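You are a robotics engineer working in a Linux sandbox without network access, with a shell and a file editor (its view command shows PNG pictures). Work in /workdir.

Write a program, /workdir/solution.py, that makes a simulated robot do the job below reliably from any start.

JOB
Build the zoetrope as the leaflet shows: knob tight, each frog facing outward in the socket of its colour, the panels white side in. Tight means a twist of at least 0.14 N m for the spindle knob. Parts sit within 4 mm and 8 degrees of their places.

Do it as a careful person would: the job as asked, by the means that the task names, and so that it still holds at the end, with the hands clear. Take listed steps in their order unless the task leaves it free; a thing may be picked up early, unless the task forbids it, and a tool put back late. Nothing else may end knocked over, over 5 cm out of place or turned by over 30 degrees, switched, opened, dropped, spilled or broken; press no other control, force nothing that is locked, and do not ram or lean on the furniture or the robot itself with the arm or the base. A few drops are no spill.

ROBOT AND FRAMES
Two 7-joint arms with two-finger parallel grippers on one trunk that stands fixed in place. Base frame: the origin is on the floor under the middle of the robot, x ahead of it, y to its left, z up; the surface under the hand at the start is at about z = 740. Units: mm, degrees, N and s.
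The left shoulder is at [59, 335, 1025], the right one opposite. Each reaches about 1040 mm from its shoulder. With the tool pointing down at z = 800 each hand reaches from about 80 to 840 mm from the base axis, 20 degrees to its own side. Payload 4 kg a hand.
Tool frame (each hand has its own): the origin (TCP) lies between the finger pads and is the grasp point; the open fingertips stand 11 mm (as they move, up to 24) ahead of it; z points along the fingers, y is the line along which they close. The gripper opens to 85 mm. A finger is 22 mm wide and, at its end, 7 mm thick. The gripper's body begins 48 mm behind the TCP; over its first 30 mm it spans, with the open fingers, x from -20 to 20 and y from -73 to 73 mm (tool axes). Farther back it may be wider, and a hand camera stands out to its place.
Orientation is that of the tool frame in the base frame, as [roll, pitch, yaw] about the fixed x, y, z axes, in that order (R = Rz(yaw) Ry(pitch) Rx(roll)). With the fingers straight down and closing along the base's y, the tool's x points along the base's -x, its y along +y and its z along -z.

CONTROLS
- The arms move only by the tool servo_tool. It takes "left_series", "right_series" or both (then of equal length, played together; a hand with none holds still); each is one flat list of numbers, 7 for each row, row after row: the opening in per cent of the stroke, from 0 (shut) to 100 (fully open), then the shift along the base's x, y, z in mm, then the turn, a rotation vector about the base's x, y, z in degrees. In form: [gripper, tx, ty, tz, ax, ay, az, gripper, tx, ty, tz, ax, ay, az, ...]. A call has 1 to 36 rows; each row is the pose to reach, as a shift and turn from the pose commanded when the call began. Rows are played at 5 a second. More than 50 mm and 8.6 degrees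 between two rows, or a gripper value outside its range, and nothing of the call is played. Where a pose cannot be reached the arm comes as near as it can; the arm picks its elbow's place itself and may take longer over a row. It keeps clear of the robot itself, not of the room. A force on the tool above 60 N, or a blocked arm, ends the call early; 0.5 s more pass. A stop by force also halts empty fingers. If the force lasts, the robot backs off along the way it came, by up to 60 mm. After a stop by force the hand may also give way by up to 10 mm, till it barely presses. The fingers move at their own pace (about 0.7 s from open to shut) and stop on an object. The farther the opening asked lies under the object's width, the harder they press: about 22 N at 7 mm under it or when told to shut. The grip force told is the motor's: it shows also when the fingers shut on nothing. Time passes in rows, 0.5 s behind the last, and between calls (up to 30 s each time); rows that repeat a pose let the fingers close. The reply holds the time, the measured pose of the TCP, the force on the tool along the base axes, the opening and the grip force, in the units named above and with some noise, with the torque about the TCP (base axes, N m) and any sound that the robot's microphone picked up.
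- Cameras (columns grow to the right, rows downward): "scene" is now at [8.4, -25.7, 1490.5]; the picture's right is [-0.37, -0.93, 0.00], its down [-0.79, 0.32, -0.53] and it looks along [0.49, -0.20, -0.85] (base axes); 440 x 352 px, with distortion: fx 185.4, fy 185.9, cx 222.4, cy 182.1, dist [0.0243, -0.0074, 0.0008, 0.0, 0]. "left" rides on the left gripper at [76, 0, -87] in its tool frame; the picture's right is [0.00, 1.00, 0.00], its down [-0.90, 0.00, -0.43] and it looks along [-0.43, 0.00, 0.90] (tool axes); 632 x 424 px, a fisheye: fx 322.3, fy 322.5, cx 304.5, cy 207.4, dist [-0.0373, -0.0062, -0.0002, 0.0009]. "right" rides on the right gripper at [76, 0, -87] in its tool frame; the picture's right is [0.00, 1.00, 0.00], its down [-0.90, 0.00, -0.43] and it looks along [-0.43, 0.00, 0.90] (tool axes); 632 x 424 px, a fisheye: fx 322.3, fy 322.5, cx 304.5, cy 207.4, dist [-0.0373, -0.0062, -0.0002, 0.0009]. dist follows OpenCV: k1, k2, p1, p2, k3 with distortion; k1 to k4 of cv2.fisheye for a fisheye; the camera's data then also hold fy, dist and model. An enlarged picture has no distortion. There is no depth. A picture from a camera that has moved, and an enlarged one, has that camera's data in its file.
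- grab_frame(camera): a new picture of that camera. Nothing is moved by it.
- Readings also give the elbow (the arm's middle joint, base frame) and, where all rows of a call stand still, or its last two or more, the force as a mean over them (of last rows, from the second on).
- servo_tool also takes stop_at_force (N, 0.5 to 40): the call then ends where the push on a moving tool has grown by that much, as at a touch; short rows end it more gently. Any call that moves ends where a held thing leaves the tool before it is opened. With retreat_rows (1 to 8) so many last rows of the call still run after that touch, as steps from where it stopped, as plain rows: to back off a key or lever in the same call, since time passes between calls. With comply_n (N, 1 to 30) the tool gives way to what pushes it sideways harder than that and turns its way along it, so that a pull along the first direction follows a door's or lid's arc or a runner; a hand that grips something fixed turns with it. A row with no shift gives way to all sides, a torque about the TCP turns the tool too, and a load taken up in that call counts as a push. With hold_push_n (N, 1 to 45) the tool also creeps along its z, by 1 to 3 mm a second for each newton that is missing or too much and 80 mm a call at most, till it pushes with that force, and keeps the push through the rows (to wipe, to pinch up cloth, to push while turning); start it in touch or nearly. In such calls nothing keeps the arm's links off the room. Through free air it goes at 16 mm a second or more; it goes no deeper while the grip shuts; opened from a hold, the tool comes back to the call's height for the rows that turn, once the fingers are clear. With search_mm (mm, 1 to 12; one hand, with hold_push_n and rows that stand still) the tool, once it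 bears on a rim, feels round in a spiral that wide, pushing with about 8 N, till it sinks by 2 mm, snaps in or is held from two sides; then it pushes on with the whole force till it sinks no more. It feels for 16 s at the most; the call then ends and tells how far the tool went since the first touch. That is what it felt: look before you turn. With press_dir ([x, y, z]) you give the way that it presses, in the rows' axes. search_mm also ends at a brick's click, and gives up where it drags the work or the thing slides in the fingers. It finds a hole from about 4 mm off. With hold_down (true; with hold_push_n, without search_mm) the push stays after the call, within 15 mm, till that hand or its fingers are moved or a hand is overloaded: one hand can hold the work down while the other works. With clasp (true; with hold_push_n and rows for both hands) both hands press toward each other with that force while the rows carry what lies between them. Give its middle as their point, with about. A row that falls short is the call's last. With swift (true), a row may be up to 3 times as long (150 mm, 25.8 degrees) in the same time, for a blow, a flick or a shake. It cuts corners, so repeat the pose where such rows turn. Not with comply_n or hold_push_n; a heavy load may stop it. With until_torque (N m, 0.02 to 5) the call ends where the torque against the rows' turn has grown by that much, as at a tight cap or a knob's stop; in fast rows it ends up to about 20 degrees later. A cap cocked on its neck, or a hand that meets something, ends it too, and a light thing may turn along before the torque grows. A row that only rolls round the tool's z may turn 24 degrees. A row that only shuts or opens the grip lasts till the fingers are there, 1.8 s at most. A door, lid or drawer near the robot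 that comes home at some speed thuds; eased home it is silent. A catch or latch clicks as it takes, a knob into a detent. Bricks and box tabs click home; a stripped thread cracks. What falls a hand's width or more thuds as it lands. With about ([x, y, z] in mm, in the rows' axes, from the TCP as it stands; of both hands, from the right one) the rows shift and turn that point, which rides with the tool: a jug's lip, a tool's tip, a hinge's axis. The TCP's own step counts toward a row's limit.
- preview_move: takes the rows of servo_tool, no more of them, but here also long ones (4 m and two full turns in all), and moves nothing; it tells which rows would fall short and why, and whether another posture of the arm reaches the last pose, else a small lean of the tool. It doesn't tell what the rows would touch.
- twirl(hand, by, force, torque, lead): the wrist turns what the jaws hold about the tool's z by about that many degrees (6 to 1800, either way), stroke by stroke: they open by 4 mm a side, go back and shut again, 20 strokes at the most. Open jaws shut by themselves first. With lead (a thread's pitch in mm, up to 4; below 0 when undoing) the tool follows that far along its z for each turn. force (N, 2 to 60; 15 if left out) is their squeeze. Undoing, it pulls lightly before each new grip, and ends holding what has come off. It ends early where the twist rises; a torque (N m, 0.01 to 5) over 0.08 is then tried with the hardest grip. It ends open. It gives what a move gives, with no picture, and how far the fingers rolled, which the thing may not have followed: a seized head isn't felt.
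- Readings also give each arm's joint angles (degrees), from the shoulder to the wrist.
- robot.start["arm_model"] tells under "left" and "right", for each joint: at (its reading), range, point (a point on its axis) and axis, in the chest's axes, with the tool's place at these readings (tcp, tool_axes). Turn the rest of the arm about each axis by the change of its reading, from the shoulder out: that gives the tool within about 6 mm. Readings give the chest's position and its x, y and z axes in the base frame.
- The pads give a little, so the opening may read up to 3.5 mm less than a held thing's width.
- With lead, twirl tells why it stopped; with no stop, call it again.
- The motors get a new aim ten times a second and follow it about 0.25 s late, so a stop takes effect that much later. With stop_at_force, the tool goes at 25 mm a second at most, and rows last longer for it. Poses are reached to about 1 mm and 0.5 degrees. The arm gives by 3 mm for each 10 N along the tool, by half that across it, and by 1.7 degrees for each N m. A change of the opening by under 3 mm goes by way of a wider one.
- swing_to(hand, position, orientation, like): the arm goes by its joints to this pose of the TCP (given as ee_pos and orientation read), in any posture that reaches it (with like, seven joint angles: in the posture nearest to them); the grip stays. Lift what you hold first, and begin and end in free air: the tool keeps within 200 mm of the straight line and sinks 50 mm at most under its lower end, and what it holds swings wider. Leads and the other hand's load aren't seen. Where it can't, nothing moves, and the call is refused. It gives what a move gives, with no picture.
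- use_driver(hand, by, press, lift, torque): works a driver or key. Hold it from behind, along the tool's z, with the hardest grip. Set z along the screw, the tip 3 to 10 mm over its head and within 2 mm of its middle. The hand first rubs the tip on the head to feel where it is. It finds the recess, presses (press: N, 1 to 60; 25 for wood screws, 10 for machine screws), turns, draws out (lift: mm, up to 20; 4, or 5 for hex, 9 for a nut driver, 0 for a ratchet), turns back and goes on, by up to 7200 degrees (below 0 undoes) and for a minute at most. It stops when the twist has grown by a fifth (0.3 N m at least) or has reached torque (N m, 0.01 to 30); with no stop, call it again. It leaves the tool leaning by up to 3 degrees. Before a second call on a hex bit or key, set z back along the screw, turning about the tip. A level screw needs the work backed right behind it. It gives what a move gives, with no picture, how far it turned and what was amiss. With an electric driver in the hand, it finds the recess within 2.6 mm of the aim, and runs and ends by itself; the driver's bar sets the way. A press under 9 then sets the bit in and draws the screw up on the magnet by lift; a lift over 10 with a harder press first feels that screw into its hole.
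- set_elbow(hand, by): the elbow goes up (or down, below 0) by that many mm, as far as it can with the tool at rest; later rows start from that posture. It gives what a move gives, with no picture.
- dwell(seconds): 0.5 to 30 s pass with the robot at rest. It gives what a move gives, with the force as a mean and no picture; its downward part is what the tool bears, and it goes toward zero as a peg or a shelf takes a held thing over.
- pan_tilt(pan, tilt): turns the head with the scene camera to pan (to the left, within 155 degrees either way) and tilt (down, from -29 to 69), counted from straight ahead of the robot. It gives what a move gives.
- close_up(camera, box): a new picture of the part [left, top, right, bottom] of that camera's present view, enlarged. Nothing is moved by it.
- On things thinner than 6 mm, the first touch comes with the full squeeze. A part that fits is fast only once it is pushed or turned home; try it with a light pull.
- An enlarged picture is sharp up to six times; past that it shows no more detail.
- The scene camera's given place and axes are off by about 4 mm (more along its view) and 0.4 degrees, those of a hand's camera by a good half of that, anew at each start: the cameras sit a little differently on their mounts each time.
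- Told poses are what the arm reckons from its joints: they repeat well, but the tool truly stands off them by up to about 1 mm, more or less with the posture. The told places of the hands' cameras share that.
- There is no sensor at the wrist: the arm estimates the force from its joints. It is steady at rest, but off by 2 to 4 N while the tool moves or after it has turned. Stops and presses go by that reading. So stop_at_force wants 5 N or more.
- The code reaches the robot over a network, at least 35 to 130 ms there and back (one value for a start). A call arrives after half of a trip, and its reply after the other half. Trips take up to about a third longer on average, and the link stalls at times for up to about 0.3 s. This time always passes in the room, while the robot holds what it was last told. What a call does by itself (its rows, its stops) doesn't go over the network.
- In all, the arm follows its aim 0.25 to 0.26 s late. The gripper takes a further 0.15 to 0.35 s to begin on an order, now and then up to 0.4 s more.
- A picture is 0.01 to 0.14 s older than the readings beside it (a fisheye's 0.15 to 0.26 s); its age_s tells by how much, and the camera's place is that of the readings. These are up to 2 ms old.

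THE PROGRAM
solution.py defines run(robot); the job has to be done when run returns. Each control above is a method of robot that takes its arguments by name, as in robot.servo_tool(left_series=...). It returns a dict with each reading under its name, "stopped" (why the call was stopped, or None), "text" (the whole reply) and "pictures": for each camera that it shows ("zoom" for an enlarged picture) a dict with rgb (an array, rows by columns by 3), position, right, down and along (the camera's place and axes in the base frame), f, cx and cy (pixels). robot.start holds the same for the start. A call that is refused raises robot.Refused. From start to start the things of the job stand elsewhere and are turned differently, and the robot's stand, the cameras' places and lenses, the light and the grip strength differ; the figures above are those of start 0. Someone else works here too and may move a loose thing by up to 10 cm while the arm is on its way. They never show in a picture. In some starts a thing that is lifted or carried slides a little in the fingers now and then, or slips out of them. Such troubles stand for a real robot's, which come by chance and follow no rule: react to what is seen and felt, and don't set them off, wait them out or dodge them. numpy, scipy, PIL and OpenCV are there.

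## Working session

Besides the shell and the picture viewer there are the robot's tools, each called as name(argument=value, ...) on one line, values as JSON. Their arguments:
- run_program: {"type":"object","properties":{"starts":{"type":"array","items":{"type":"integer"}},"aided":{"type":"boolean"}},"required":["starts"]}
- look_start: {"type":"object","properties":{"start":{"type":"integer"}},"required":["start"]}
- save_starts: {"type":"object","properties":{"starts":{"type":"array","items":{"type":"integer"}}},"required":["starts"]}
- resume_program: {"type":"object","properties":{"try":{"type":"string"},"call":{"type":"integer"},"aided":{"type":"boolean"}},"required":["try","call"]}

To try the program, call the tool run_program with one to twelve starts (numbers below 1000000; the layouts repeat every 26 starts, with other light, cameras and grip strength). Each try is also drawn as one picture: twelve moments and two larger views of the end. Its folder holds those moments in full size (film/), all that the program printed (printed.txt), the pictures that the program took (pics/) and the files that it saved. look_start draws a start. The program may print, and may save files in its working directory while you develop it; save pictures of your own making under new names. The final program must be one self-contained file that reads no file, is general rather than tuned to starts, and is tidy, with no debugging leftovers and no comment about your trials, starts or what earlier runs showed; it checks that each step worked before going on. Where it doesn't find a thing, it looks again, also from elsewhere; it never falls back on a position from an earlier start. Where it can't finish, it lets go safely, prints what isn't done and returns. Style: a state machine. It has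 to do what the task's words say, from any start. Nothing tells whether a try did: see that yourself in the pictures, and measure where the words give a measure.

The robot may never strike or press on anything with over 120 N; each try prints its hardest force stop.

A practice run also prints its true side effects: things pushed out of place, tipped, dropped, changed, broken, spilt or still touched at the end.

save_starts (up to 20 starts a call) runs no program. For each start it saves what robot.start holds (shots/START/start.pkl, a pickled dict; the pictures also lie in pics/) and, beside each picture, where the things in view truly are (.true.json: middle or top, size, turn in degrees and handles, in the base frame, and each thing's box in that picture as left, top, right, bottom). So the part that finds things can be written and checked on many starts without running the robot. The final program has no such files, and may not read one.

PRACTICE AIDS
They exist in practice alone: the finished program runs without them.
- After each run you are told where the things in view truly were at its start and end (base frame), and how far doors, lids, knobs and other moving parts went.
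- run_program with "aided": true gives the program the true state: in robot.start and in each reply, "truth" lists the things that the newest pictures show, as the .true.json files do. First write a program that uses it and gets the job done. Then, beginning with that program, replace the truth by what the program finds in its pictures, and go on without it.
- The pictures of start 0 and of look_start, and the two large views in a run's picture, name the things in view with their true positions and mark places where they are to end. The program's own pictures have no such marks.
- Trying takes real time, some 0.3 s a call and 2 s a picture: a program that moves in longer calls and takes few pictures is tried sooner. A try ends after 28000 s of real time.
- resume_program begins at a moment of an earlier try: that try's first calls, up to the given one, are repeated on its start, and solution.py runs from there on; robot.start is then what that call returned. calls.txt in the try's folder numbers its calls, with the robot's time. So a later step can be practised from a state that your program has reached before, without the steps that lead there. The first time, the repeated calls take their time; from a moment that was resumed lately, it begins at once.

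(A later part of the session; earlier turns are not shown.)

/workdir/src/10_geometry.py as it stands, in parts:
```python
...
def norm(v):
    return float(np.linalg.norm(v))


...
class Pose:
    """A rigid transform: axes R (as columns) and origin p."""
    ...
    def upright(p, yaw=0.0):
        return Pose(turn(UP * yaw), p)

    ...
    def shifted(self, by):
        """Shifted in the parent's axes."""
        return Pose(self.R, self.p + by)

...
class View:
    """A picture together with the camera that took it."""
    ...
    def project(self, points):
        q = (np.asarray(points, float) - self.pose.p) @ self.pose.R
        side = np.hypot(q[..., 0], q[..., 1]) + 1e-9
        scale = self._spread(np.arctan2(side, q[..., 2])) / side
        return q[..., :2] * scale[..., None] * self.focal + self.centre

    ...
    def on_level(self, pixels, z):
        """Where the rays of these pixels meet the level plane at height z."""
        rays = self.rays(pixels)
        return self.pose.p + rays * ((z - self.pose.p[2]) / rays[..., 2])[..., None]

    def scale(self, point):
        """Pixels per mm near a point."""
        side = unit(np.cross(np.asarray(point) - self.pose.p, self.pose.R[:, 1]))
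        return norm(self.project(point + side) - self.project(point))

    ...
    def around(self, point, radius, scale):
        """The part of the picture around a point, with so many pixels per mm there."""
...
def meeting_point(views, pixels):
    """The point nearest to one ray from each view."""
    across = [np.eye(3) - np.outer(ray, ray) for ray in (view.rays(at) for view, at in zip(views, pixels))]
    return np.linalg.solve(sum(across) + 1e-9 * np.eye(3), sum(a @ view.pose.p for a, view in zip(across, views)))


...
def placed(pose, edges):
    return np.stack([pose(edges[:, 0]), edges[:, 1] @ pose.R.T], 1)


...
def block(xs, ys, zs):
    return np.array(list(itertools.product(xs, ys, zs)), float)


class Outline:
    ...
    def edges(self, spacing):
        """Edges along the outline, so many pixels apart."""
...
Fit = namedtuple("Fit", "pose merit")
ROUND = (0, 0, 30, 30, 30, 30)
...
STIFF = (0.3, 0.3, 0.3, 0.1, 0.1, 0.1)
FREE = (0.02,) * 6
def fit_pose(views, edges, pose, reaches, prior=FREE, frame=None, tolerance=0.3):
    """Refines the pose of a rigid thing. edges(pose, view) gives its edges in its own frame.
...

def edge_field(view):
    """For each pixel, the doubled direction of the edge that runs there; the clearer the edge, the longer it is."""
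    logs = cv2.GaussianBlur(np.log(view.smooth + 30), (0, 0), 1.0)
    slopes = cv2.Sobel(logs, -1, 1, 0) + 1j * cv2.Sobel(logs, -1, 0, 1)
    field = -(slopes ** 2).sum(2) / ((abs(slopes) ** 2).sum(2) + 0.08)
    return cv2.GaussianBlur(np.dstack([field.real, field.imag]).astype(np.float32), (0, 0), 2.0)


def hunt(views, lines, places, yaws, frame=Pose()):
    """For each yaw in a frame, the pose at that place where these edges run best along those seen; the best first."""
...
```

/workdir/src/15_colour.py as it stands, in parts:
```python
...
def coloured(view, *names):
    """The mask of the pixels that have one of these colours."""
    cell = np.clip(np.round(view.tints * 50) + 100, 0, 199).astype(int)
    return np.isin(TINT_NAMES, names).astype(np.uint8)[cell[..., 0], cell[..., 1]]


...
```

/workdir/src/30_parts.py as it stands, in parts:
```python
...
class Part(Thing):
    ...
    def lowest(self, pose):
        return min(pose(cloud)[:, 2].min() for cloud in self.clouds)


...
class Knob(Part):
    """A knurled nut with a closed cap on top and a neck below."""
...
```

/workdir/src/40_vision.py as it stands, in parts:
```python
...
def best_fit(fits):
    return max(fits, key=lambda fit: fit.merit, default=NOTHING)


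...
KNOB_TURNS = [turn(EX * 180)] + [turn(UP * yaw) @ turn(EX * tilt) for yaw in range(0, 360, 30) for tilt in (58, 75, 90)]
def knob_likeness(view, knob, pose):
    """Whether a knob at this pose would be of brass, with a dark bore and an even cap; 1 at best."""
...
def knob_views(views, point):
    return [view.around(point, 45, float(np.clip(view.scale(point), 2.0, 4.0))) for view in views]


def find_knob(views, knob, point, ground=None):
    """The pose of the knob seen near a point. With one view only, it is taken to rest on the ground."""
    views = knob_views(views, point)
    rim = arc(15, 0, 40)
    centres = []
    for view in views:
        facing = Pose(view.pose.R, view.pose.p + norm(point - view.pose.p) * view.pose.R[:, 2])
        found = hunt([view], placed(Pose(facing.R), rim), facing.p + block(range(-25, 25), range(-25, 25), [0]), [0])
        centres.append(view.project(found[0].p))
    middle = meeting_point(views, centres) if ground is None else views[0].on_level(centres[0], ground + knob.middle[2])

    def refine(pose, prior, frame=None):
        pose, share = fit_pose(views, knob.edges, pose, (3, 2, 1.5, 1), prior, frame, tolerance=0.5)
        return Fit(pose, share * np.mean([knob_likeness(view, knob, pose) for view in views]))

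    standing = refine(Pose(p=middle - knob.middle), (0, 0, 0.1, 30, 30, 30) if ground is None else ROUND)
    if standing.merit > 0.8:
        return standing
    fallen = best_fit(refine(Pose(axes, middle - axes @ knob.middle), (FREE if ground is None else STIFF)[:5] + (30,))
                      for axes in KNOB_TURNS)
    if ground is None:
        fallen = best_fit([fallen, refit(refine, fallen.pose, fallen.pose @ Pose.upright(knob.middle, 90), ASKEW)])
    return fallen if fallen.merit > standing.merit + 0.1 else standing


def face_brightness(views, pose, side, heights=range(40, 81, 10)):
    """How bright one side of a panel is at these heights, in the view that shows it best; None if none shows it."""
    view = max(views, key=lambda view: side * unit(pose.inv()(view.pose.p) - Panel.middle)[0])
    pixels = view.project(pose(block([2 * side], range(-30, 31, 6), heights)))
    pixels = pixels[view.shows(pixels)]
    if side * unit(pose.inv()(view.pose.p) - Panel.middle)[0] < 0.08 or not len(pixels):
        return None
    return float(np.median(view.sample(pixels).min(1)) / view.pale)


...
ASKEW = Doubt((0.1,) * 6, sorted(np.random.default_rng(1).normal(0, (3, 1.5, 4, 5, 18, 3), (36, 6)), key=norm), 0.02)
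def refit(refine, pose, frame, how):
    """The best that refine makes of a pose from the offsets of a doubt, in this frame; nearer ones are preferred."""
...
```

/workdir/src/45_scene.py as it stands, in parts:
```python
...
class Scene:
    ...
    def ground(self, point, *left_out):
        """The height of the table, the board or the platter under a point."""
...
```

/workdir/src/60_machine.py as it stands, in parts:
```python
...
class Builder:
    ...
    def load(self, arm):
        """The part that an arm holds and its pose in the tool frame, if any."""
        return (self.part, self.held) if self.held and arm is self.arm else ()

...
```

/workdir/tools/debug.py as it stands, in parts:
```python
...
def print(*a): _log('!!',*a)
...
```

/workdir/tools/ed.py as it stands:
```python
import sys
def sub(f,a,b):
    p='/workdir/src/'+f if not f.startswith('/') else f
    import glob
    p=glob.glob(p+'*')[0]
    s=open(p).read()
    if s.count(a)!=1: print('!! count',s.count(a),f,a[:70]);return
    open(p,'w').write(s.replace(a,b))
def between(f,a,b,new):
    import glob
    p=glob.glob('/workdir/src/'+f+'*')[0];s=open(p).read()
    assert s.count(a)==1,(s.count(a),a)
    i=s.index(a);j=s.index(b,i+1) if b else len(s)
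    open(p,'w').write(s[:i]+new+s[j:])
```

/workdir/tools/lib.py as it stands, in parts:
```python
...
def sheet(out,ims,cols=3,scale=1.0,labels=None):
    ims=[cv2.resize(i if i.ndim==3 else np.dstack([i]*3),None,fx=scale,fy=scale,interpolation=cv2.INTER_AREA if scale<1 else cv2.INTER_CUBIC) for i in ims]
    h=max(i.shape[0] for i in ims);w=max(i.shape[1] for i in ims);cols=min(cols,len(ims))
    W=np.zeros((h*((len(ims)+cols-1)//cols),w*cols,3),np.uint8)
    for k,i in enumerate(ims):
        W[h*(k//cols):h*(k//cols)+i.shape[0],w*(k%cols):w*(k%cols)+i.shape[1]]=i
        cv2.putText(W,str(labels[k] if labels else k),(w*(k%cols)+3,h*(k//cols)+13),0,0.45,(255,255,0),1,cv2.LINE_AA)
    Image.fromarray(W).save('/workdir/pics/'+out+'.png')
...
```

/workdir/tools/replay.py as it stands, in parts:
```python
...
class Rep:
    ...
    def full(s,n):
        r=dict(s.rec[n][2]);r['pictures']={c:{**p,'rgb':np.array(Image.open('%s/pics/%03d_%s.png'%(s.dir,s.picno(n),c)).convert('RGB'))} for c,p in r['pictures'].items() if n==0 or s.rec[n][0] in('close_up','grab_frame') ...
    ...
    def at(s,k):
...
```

View /workdir/pics/a.png

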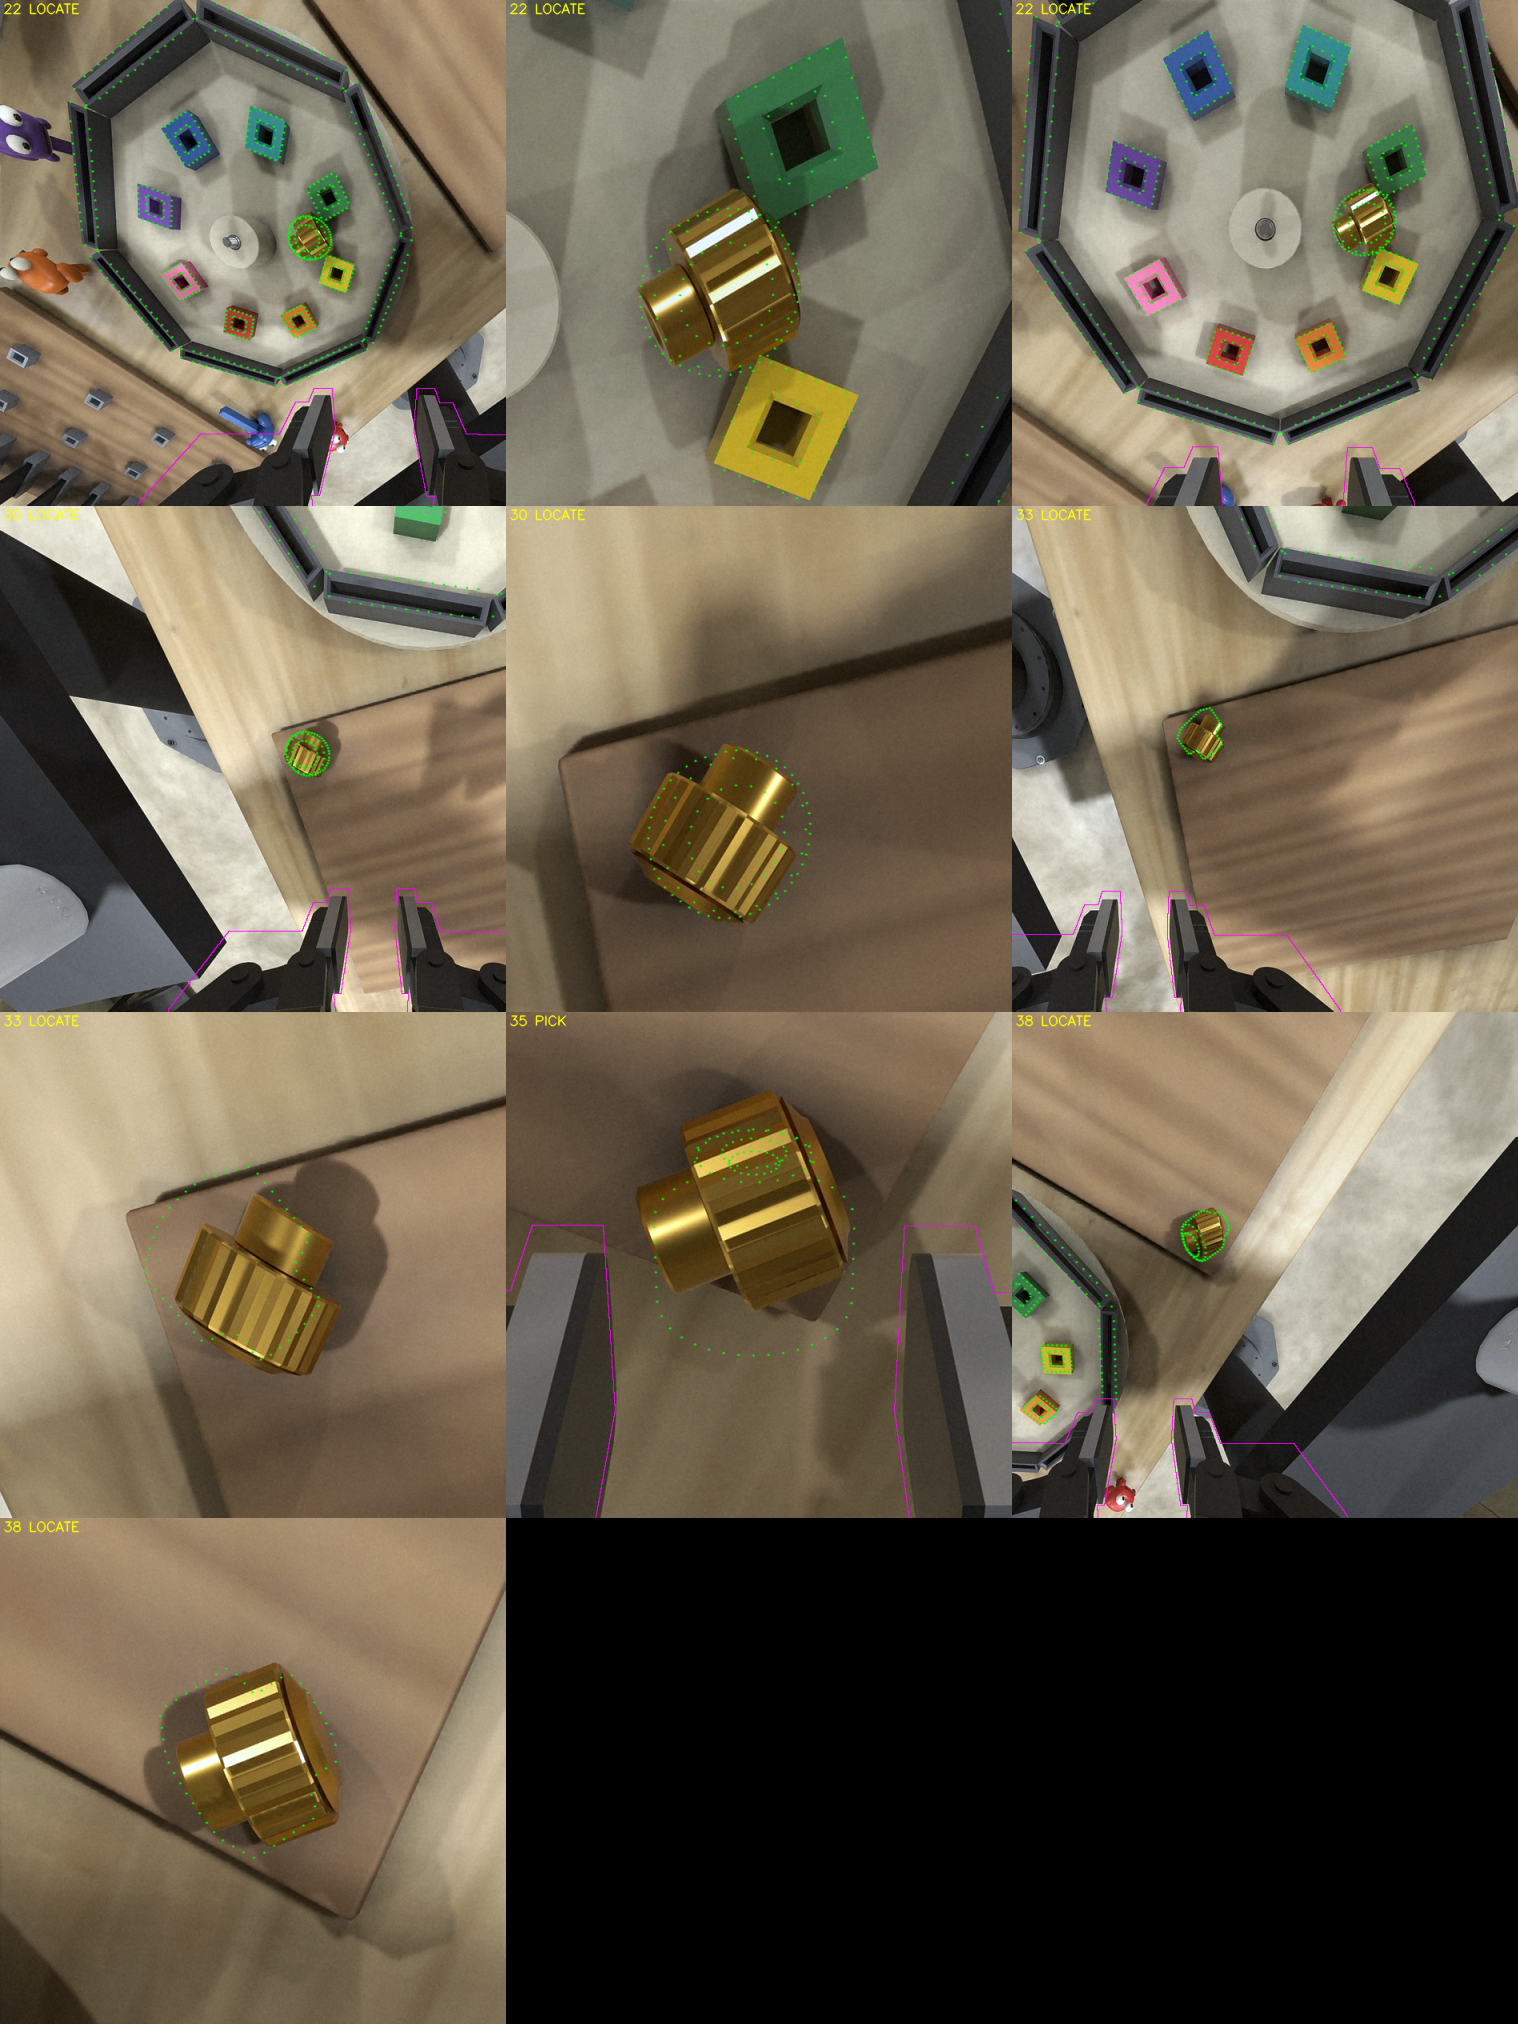

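```bash
cd /workdir/tools; cat > /tmp/e0.py <<'E'
from replay import *; import lib; from lib import _pp,_U; lib._log=lambda *a:None
out=[]
for d in sorted(glob.glob('/workdir/runs/02[0125]_start*')):
    run,st=int(d.split('/')[-1][:3]),int(d.split('start')[-1])
    R=Rep(run,st)
    for k,(name,n,sn) in enumerate(R.snaps[:-1]):
        if name=='LOCATE' and sn['part']=='knob':
            idx=[i for i in range(n+1,R.snaps[k+1][1]+1) if R.rec[i][0]=='close_up'][:2]
            if len(idx)<2: continue
            b,_=R.at(k);c=b.rig.arms[R.rec[idx[0]][1]['camera']].camera
            views=[View(R.full(i)['pictures']['zoom'],c.error,c.cast) for i in idx]
            p=b.part.place;f=find_knob(views,b.part,p);g=find_knob(views[:1],b.part,p,b.scene.ground(p))
            out.append((run,st,k,[v.around(p,60,min(4,v.scale(p))) for v in views],p,b.scene.ground(p),f,g))
pickle.dump(out,open('/tmp/knobs.pkl','wb'));print(len(out))
E
PYTHONPATH=$PYTHONPATH:. timeout 570 python3 /tmp/e0.py
cat > /tmp/p.py <<'E'
from ed import *
between('40','def find_knob(','def face_brightness','''def find_knob(views, knob, point, ground=None):
    """The pose of the knob seen near a point. With one view only, it is taken to rest on the ground."""
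    views, near = knob_views(views, point), np.arange(-24, 25, 1.5)

    def rough(axes):
        turned, centres = Pose(axes, -axes @ knob.middle), []
        for view in views:
            outline = placed(turned, knob.edges(turned.shifted(point), view))
            found = hunt([view], outline, point + block(near, near, [0]) @ view.pose.R.T, [0])
            centres.append(view.project(found[0].p))
        if ground is None:
            return turned.shifted(meeting_point(views, centres))
        return turned.shifted(views[0].on_level(centres[0], ground - knob.lowest(turned)))

    def refine(pose, prior, frame=None):
        pose, share = fit_pose(views, knob.edges, pose, (2, 1.5, 1), prior, frame, tolerance=0.5)
        return Fit(pose, share * np.mean([knob_likeness(view, knob, pose) for view in views]))

    standing = refine(rough(np.eye(3)), (0, 0, 0.1, 30, 30, 30) if ground is None else ROUND)
    if standing.merit > 0.8:
        return standing
    fallen = best_fit(refine(rough(axes), (FREE if ground is None else STIFF)[:5] + (30,)) for axes in KNOB_TURNS)
    if ground is None:
        fallen = best_fit([fallen, refit(refine, fallen.pose, fallen.pose @ Pose.upright(knob.middle, 90), ASKEW)])
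    return fallen if fallen.merit > standing.merit + 0.1 else standing


''')
sub('10','''def edge_field(view):
    """For each pixel, the doubled direction of the edge that runs there; the clearer the edge, the longer it is."""
    logs = cv2.GaussianBlur(np.log(view.smooth + 30), (0, 0), 1.0)
    slopes = cv2.Sobel(logs, -1, 1, 0) + 1j * cv2.Sobel(logs, -1, 0, 1)
    field = -(slopes ** 2).sum(2) / ((abs(slopes) ** 2).sum(2) + 0.08)
    return cv2.GaussianBlur(np.dstack([field.real, field.imag]).astype(np.float32), (0, 0), 2.0)
''','''@functools.lru_cache(4)
def edge_field(view):
    """For each pixel, the doubled direction of the edge that runs there; the clearer the edge, the longer it is."""
    logs = cv2.GaussianBlur(np.log(view.smooth + 30), (0, 0), 1.0)
    slopes = cv2.Sobel(logs, -1, 1, 0) + 1j * cv2.Sobel(logs, -1, 0, 1)
    field = -(slopes ** 2).sum(2) / ((abs(slopes) ** 2).sum(2) + 0.08)
    return cv2.GaussianBlur(np.dstack([field.real, field.imag]).astype(np.float32), (0, 0), 2.0)
''')
E
PYTHONPATH=$PYTHONPATH:. python3 /tmp/p.py
cat > /tmp/e.py <<'E'
from replay import *; import lib; from lib import _pp,_U; lib._log=lambda *a:None
import time;K=Knob()
for run,st,k,views,p,gr,f,g in pickle.load(open('/tmp/knobs.pkl','rb')):
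    t=time.time();f2=find_knob(views,K,p);t1=time.time();g2=find_knob(views[:1],K,p,gr)
    d=lambda a,b:norm(a.pose(K.middle)-b.pose(K.middle))
    if f2.merit<.8 or f.merit<.8 or g2.merit<g.merit-.1 or d(f,f2)>1: print(run,st,k,'old %.2f t%.0f new %.2f t%.0f d%.0f low %.1f| one: old %.2f t%.0f d%.0f new %.2f t%.0f d%.0f  %.1fs %.1fs'%(f.merit,f.pose.tilt,f2.merit,f2.pose.tilt,d(f,f2),K.lowest(f2.pose)-gr,g.merit,g.pose.tilt,d(g,f2),g2.merit,g2.pose.tilt,d(g2,f2),t1-t,time.time()-t1),flush=True)
E
PYTHONPATH=$PYTHONPATH:. timeout 400 python3 /tmp/e.py
```

```text
< truncated: earlier output is in /tmp/bash_jobs.1000/8d3829086381/stdout >
 1.2s
22 1 25 old 0.75 t0 new 0.73 t0 d0 low 0.6| one: old 0.61 t0 d0 new 0.61 t0 d1  2.8s 1.0s
22 10 3 old 0.76 t0 new 0.79 t0 d0 low 1.5| one: old 0.69 t0 d1 new 0.65 t0 d2  3.6s 1.3s
22 10 28 old 0.73 t0 new 0.72 t0 d0 low -0.2| one: old 0.68 t0 d1 new 0.71 t0 d0  3.3s 1.0s
22 12 10 old 0.69 t0 new 0.69 t0 d0 low -0.6| one: old 0.72 t0 d1 new 0.70 t0 d1  2.9s 1.0s
22 16 10 old 0.79 t179 new 0.78 t179 d0 low -2.5| one: old 0.71 t179 d8 new 0.65 t177 d2  4.1s 1.4s
22 18 15 old 0.75 t0 new 0.74 t0 d0 low 0.8| one: old 0.64 t0 d0 new 0.66 t0 d1  4.1s 1.0s
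22 23 20 old 0.68 t0 new 0.65 t0 d0 low 1.2| one: old 0.70 t0 d1 new 0.68 t0 d1  3.0s 1.2s
22 23 27 old 0.23 t0 new 0.23 t0 d20 low -4.2| one: old 0.33 t75 d6 new 0.33 t90 d6  3.3s 1.3s
22 24 25 old 0.06 t0 new 0.10 t0 d73 low 53.1| one: old 0.07 t0 d54 new 0.17 t88 d71  3.7s 1.3s
22 24 28 old 0.68 t0 new 0.69 t0 d0 low -0.4| one: old 0.86 t0 d1 new 0.84 t0 d1  3.8s 0.1s
22 24 33 old 0.77 t0 new 0.75 t0 d0 low 0.4| one: old 0.66 t0 d0 new 0.60 t0 d0  3.5s 1.0s
22 4 15 old 0.79 t0 new 0.78 t0 d0 low 1.5| one: old 0.72 t0 d1 new 0.71 t0 d2  3.5s 1.4s
22 5 15 old 0.77 t0 new 0.77 t0 d0 low 1.3| one: old 0.76 t0 d1 new 0.71 t0 d1  4.0s 1.4s
22 5 20 old 0.59 t0 new 0.59 t0 d0 low 0.8| one: old 0.49 t0 d0 new 0.52 t0 d1  4.1s 1.4s
25 100 10 old 0.74 t0 new 0.72 t0 d0 low -0.1| one: old 0.63 t0 d1 new 0.64 t0 d0  4.1s 1.5s
25 101 25 old 0.72 t0 new 0.71 t0 d0 low 0.1| one: old 0.69 t0 d0 new 0.71 t0 d0  3.8s 1.1s
25 101 30 old 0.71 t0 new 0.69 t0 d0 low 1.1| one: old 0.59 t0 d1 new 0.52 t0 d1  3.3s 1.2s
25 90 10 old 0.70 t0 new 0.69 t0 d1 low 0.7| one: old 0.60 t0 d1 new 0.61 t0 d1  3.2s 1.2s
25 90 17 old 0.23 t96 new 0.18 t53 d15 low -8.7| one: old 0.24 t92 d8 new 0.22 t92 d6  3.4s 1.3s
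25 90 23 old 0.76 t0 new 0.73 t0 d0 low 41.6| one: old 0.65 t87 d41 new 0.65 t97 d47  3.5s 1.3s
25 91 20 old 0.71 t0 new 0.73 t0 d0 low -0.0| one: old 0.77 t0 d0 new 0.75 t0 d0  4.1s 1.9s
25 91 34 old 0.66 t0 new 0.67 t0 d0 low 0.9| one: old 0.63 t0 d1 new 0.63 t0 d1  3.6s 2.2s
25 92 10 old 0.72 t0 new 0.74 t0 d0 low 1.6| one: old 0.76 t0 d1 new 0.70 t0 d2  4.6s 1.5s
25 94 10 old 0.78 t179 new 0.82 t179 d0 low -0.3| one: old 0.78 t179 d5 new 0.83 t178 d1  4.2s 1.3s
25 94 17 old 0.65 t0 new 0.64 t0 d0 low -0.7| one: old 0.54 t0 d1 new 0.49 t0 d1  3.6s 1.3s
25 95 3 old 0.73 t0 new 0.73 t0 d0 low 0.6| one: old 0.65 t0 d0 new 0.57 t0 d1  3.8s 1.3s
25 95 15 old 0.73 t0 new 0.72 t0 d0 low 1.0| one: old 0.69 t0 d1 new 0.65 t0 d1  4.3s 1.5s
25 95 29 old 0.73 t0 new 0.72 t0 d0 low 0.0| one: old 0.60 t0 d0 new 0.59 t0 d0  4.3s 1.5s
25 96 15 old 0.80 t0 new 0.79 t0 d0 low 1.3| one: old 0.79 t0 d1 new 0.71 t0 d1  4.2s 1.5s
25 96 22 old 0.49 t74 new 0.60 t60 d29 low 3.0| one: old 0.67 t78 d3 new 0.62 t85 d6  4.2s 1.5s
25 96 25 old 0.68 t92 new 0.80 t88 d6 low 0.0| one: old 0.65 t94 d3 new 0.66 t76 d4  4.1s 1.4s
25 96 30 old 0.49 t87 new 0.63 t93 d39 low -2.2| one: old 0.49 t0 d5 new 0.80 t73 d6  4.1s 1.4s
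25 96 33 old 0.62 t93 new 0.51 t0 d13 low -8.9| one: old 0.61 t76 d9 new 0.68 t88 d8  3.6s 1.4s
25 96 38 old 0.58 t71 new 0.54 t0 d12 low -4.3| one: old 0.59 t0 d5 new 0.66 t92 d4  4.0s 1.4s
25 96 41 old 0.57 t0 new 0.84 t89 d3 low 0.9| one: old 0.66 t54 d4 new 0.53 t0 d3  4.0s 1.4s
25 96 44 old 0.53 t0 new 0.91 t89 d3 low 1.2| one: old 0.65 t79 d3 new 0.72 t75 d0  4.0s 1.4s
25 96 47 old 0.66 t0 new 0.68 t82 d3 low 0.7| one: old 0.63 t0 d3 new 0.64 t69 d7  3.1s 1.0s
25 96 52 old 0.55 t0 new 0.79 t88 d3 low -1.4| one: old 0.56 t0 d5 new 0.58 t0 d4  2.9s 1.0s
25 96 55 old 0.57 t0 new 0.82 t90 d3 low -0.2| one: old 0.66 t92 d5 new 0.64 t90 d7  2.9s 1.0s
25 96 58 old 0.56 t0 new 0.74 t75 d4 low 3.5| one: old 0.52 t0 d3 new 0.59 t0 d3  3.0s 1.0s
25 96 62 old 0.69 t98 new 0.55 t0 d2 low -0.9| one: old 0.68 t87 d3 new 0.57 t0 d1  2.7s 1.0s
25 97 22 old 0.77 t0 new 0.79 t0 d0 low 1.7| one: old 0.80 t0 d1 new 0.77 t0 d2  2.8s 0.9s
25 99 5 old 0.69 t0 new 0.67 t0 d0 low -0.3| one: old 0.62 t0 d1 new 0.60 t0 d1  2.7s 1.0s
Still running in the background as job /tmp/bash_jobs.1000/8d3829086381 (pid 11410).
```

```bash
cd /workdir/tools; cat ../src/15_colour.py | sed -n 4,60p; cat > /tmp/e.py <<'E'
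from replay import *; import lib; from lib import _pp,_U; lib._log=lambda *a:None
ims=[];lb=[]
for run,st,k,views,p,gr,f,g in pickle.load(open('/tmp/knobs.pkl','rb')):
    if (st,k) in((96,22),(96,33),(96,38),(96,62),(90,17),(23,27),(5,20),(94,17),(91,27),(90,20)) and run>=22:
        v=views[1].around(p,45,2.5);ims+=[v.rgb,np.dstack([coloured(v,'brass')*255]*3).astype(np.uint8)];lb+=['%d %d'%(st,k)]*2
sheet('a',ims,6,1,lb)
E
PYTHONPATH=$PYTHONPATH:. timeout 400 python3 /tmp/e.py
```

```text
COLOURS = ("red", "orange", "yellow", "green", "teal", "blue", "purple", "pink")

# Samples of each colour, as View.tints gives them once the camera's cast is taken out.
TINTS = {
    "red": [(0.62, -0.02), (0.9, -0.08), (1.2, -0.2)], "orange": [(0.5, -0.55), (0.58, -0.85), (0.68, -1.3)],
    "yellow": [(0.03, -0.65), (0.1, -1.0), (0.17, -1.4)], "green": [(-0.3, -0.25), (-0.55, -0.48)],
    "teal": [(-0.33, -0.01), (-0.75, 0.0)], "blue": [(-0.16, 0.27), (-0.45, 0.52)],
    "purple": [(0.14, 0.33), (0.35, 0.65)], "pink": [(0.38, 0.2), (0.65, 0.24), (0.9, 0.3)],
    "brass": [(0.25, -0.7), (0.33, -1.0), (0.4, -1.35)],
    "plain": [(-0.02, 0.03), (0.0, -0.15), (0.06, -0.35), (0.2, -0.42), (0.13, 0.0), (0.3, -0.17), (0.42, -0.3)],
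}


def _tint_table():
    names = np.array([name for name, samples in TINTS.items() for _ in samples])
    samples = np.concatenate(list(TINTS.values()))
    grid = np.stack(np.meshgrid(*[np.arange(-100, 100) / 50] * 2, indexing="ij"), -1)
    return names[np.linalg.norm(grid[:, :, None] - samples, axis=-1).argmin(-1)]


TINT_NAMES = _tint_table()


def coloured(view, *names):
    """The mask of the pixels that have one of these colours."""
    cell = np.clip(np.round(view.tints * 50) + 100, 0, 199).astype(int)
    return np.isin(TINT_NAMES, names).astype(np.uint8)[cell[..., 0], cell[..., 1]]


def disc(diameter):
    return cv2.getStructuringElement(cv2.MORPH_ELLIPSE, (2 * int(diameter / 2) + 1,) * 2)


def centroid(mask):
    moments = cv2.moments(mask)
    return np.array([moments["m10"], moments["m01"]]) / max(moments["m00"], 1e-6)


Blob = namedtuple("Blob", "place area mask")


def blobs(view, mask, z, least, gap=2.5):
    """The patches of a mask, largest first, with place and area as if they lay at height z."""
    below = view.on_level(view.size / 2, z)
    scale = view.scale(below)
    mask = cv2.morphologyEx(mask, cv2.MORPH_OPEN, disc(max(2.0, 1.2 * scale)))
    count, labels, stats, centres = cv2.connectedComponentsWithStats(
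        cv2.morphologyEx(mask, cv2.MORPH_CLOSE, disc(gap * scale)))
    found = []
    for k in np.nonzero(stats[1:, cv2.CC_STAT_AREA] > 12)[0] + 1:
        corners = view.on_level(centres[k] + [(0, 0), (1, 0), (0, 1)], z)
        area = stats[k, cv2.CC_STAT_AREA] * (norm(corners[0] - view.pose.p) ** 2
                                             * norm(np.cross(*np.diff(unit(corners - view.pose.p), axis=0))))
        if area >= least and view.rays(centres[k])[2] < -0.3:
            found.append(Blob(corners[0], area, (labels == k) * mask))
    return sorted(found, key=lambda blob: -blob.area)
```

View /workdir/pics/a.png

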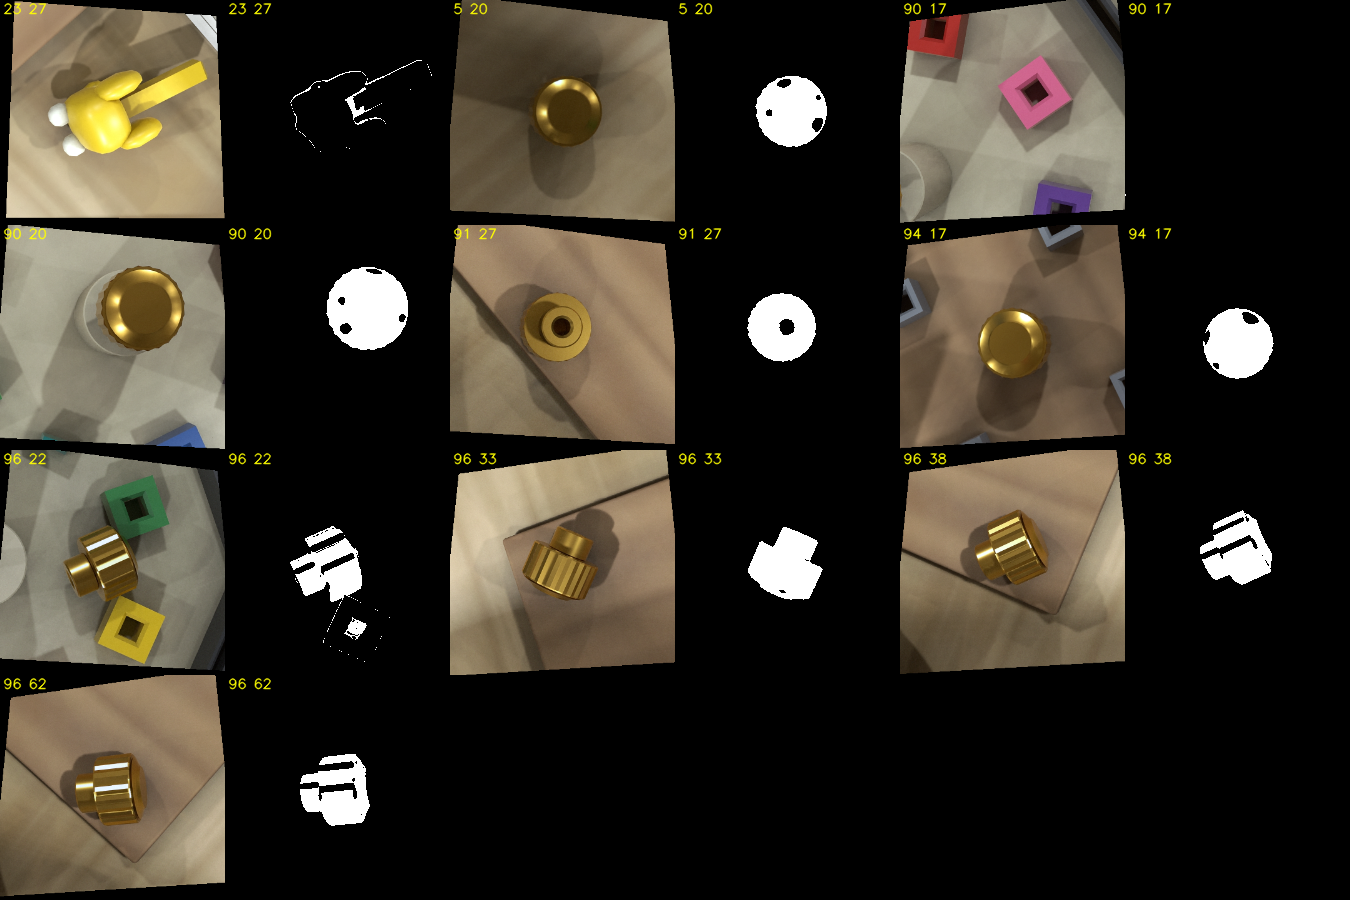

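```bash
cd /workdir; ls; ls src tools backup; wc -l src/*; cat /tmp/bash_jobs.1000/8d3829086381/stdout | tail -30
```

```text
__pycache__
backup
pics
runs
shots
solution.py
src
start0
tools
backup:
src_016
src_019
src_020
src_021
src_023
src_024
src_025

src:
00_head.py
10_geometry.py
15_colour.py
20_robot.py
30_parts.py
40_vision.py
45_scene.py
50_plan.py
60_machine.py

tools:
base.py
c1.py
c2.py
c3.py
cal8.pkl
cal8f.pkl
collect.py
debug.py
drop.py
ed.py
exp.sh
f1.py
final.sh
fit1.py
fit2.py
fit3.py
fit4.py
fit5.py
fit6.py
fit7.py
g1.py
g2.py
h1.py
h2.py
h3.py
h4.py
h5.py
h6.py
h7.py
k1.py
k2.py
k3.py
k4.py
k5.py
k6.py
k7.py
k8.py
k9.py
kin.py
lastloc.py
lib.py
mont.py
moves.py
one.py
p1.py
p10.py
p11.py
p12.py
p2.py
p3.py
p4.py
p5.py
p6.py
p7.py
p8.py
p9.py
pics.py
replay.py
rerun.py
s1.py
s2.py
s3.py
sb.sh
sim.py
slides.py
st.sh
t1.py
t2.py
tq.sh
tr.sh
truth.py
v1.py
w1.py
w2.py
w3.py
w4.py
w5.py
x.py
    18 src/00_head.py
   465 src/10_geometry.py
    60 src/15_colour.py
   245 src/20_robot.py
   365 src/30_parts.py
   404 src/40_vision.py
   274 src/45_scene.py
   302 src/50_plan.py
   582 src/60_machine.py
  2715 total
25 100 10 old 0.74 t0 new 0.72 t0 d0 low -0.1| one: old 0.63 t0 d1 new 0.64 t0 d0  4.1s 1.5s
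25 101 25 old 0.72 t0 new 0.71 t0 d0 low 0.1| one: old 0.69 t0 d0 new 0.71 t0 d0  3.8s 1.1s
25 101 30 old 0.71 t0 new 0.69 t0 d0 low 1.1| one: old 0.59 t0 d1 new 0.52 t0 d1  3.3s 1.2s
25 90 10 old 0.70 t0 new 0.69 t0 d1 low 0.7| one: old 0.60 t0 d1 new 0.61 t0 d1  3.2s 1.2s
25 90 17 old 0.23 t96 new 0.18 t53 d15 low -8.7| one: old 0.24 t92 d8 new 0.22 t92 d6  3.4s 1.3s
25 90 23 old 0.76 t0 new 0.73 t0 d0 low 41.6| one: old 0.65 t87 d41 new 0.65 t97 d47  3.5s 1.3s
25 91 20 old 0.71 t0 new 0.73 t0 d0 low -0.0| one: old 0.77 t0 d0 new 0.75 t0 d0  4.1s 1.9s
25 91 34 old 0.66 t0 new 0.67 t0 d0 low 0.9| one: old 0.63 t0 d1 new 0.63 t0 d1  3.6s 2.2s
25 92 10 old 0.72 t0 new 0.74 t0 d0 low 1.6| one: old 0.76 t0 d1 new 0.70 t0 d2  4.6s 1.5s
25 94 10 old 0.78 t179 new 0.82 t179 d0 low -0.3| one: old 0.78 t179 d5 new 0.83 t178 d1  4.2s 1.3s
25 94 17 old 0.65 t0 new 0.64 t0 d0 low -0.7| one: old 0.54 t0 d1 new 0.49 t0 d1  3.6s 1.3s
25 95 3 old 0.73 t0 new 0.73 t0 d0 low 0.6| one: old 0.65 t0 d0 new 0.57 t0 d1  3.8s 1.3s
25 95 15 old 0.73 t0 new 0.72 t0 d0 low 1.0| one: old 0.69 t0 d1 new 0.65 t0 d1  4.3s 1.5s
25 95 29 old 0.73 t0 new 0.72 t0 d0 low 0.0| one: old 0.60 t0 d0 new 0.59 t0 d0  4.3s 1.5s
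25 96 15 old 0.80 t0 new 0.79 t0 d0 low 1.3| one: old 0.79 t0 d1 new 0.71 t0 d1  4.2s 1.5s
25 96 22 old 0.49 t74 new 0.60 t60 d29 low 3.0| one: old 0.67 t78 d3 new 0.62 t85 d6  4.2s 1.5s
25 96 25 old 0.68 t92 new 0.80 t88 d6 low 0.0| one: old 0.65 t94 d3 new 0.66 t76 d4  4.1s 1.4s
25 96 30 old 0.49 t87 new 0.63 t93 d39 low -2.2| one: old 0.49 t0 d5 new 0.80 t73 d6  4.1s 1.4s
25 96 33 old 0.62 t93 new 0.51 t0 d13 low -8.9| one: old 0.61 t76 d9 new 0.68 t88 d8  3.6s 1.4s
25 96 38 old 0.58 t71 new 0.54 t0 d12 low -4.3| one: old 0.59 t0 d5 new 0.66 t92 d4  4.0s 1.4s
25 96 41 old 0.57 t0 new 0.84 t89 d3 low 0.9| one: old 0.66 t54 d4 new 0.53 t0 d3  4.0s 1.4s
25 96 44 old 0.53 t0 new 0.91 t89 d3 low 1.2| one: old 0.65 t79 d3 new 0.72 t75 d0  4.0s 1.4s
25 96 47 old 0.66 t0 new 0.68 t82 d3 low 0.7| one: old 0.63 t0 d3 new 0.64 t69 d7  3.1s 1.0s
25 96 52 old 0.55 t0 new 0.79 t88 d3 low -1.4| one: old 0.56 t0 d5 new 0.58 t0 d4  2.9s 1.0s
25 96 55 old 0.57 t0 new 0.82 t90 d3 low -0.2| one: old 0.66 t92 d5 new 0.64 t90 d7  2.9s 1.0s
25 96 58 old 0.56 t0 new 0.74 t75 d4 low 3.5| one: old 0.52 t0 d3 new 0.59 t0 d3  3.0s 1.0s
25 96 62 old 0.69 t98 new 0.55 t0 d2 low -0.9| one: old 0.68 t87 d3 new 0.57 t0 d1  2.7s 1.0s
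25 97 22 old 0.77 t0 new 0.79 t0 d0 low 1.7| one: old 0.80 t0 d1 new 0.77 t0 d2  2.8s 0.9s
25 99 5 old 0.69 t0 new 0.67 t0 d0 low -0.3| one: old 0.62 t0 d1 new 0.60 t0 d1  2.7s 1.0s
25 99 29 old 0.69 t0 new 0.65 t0 d0 low -0.2| one: old 0.67 t0 d1 new 0.59 t0 d0  2.8s 0.9s
```

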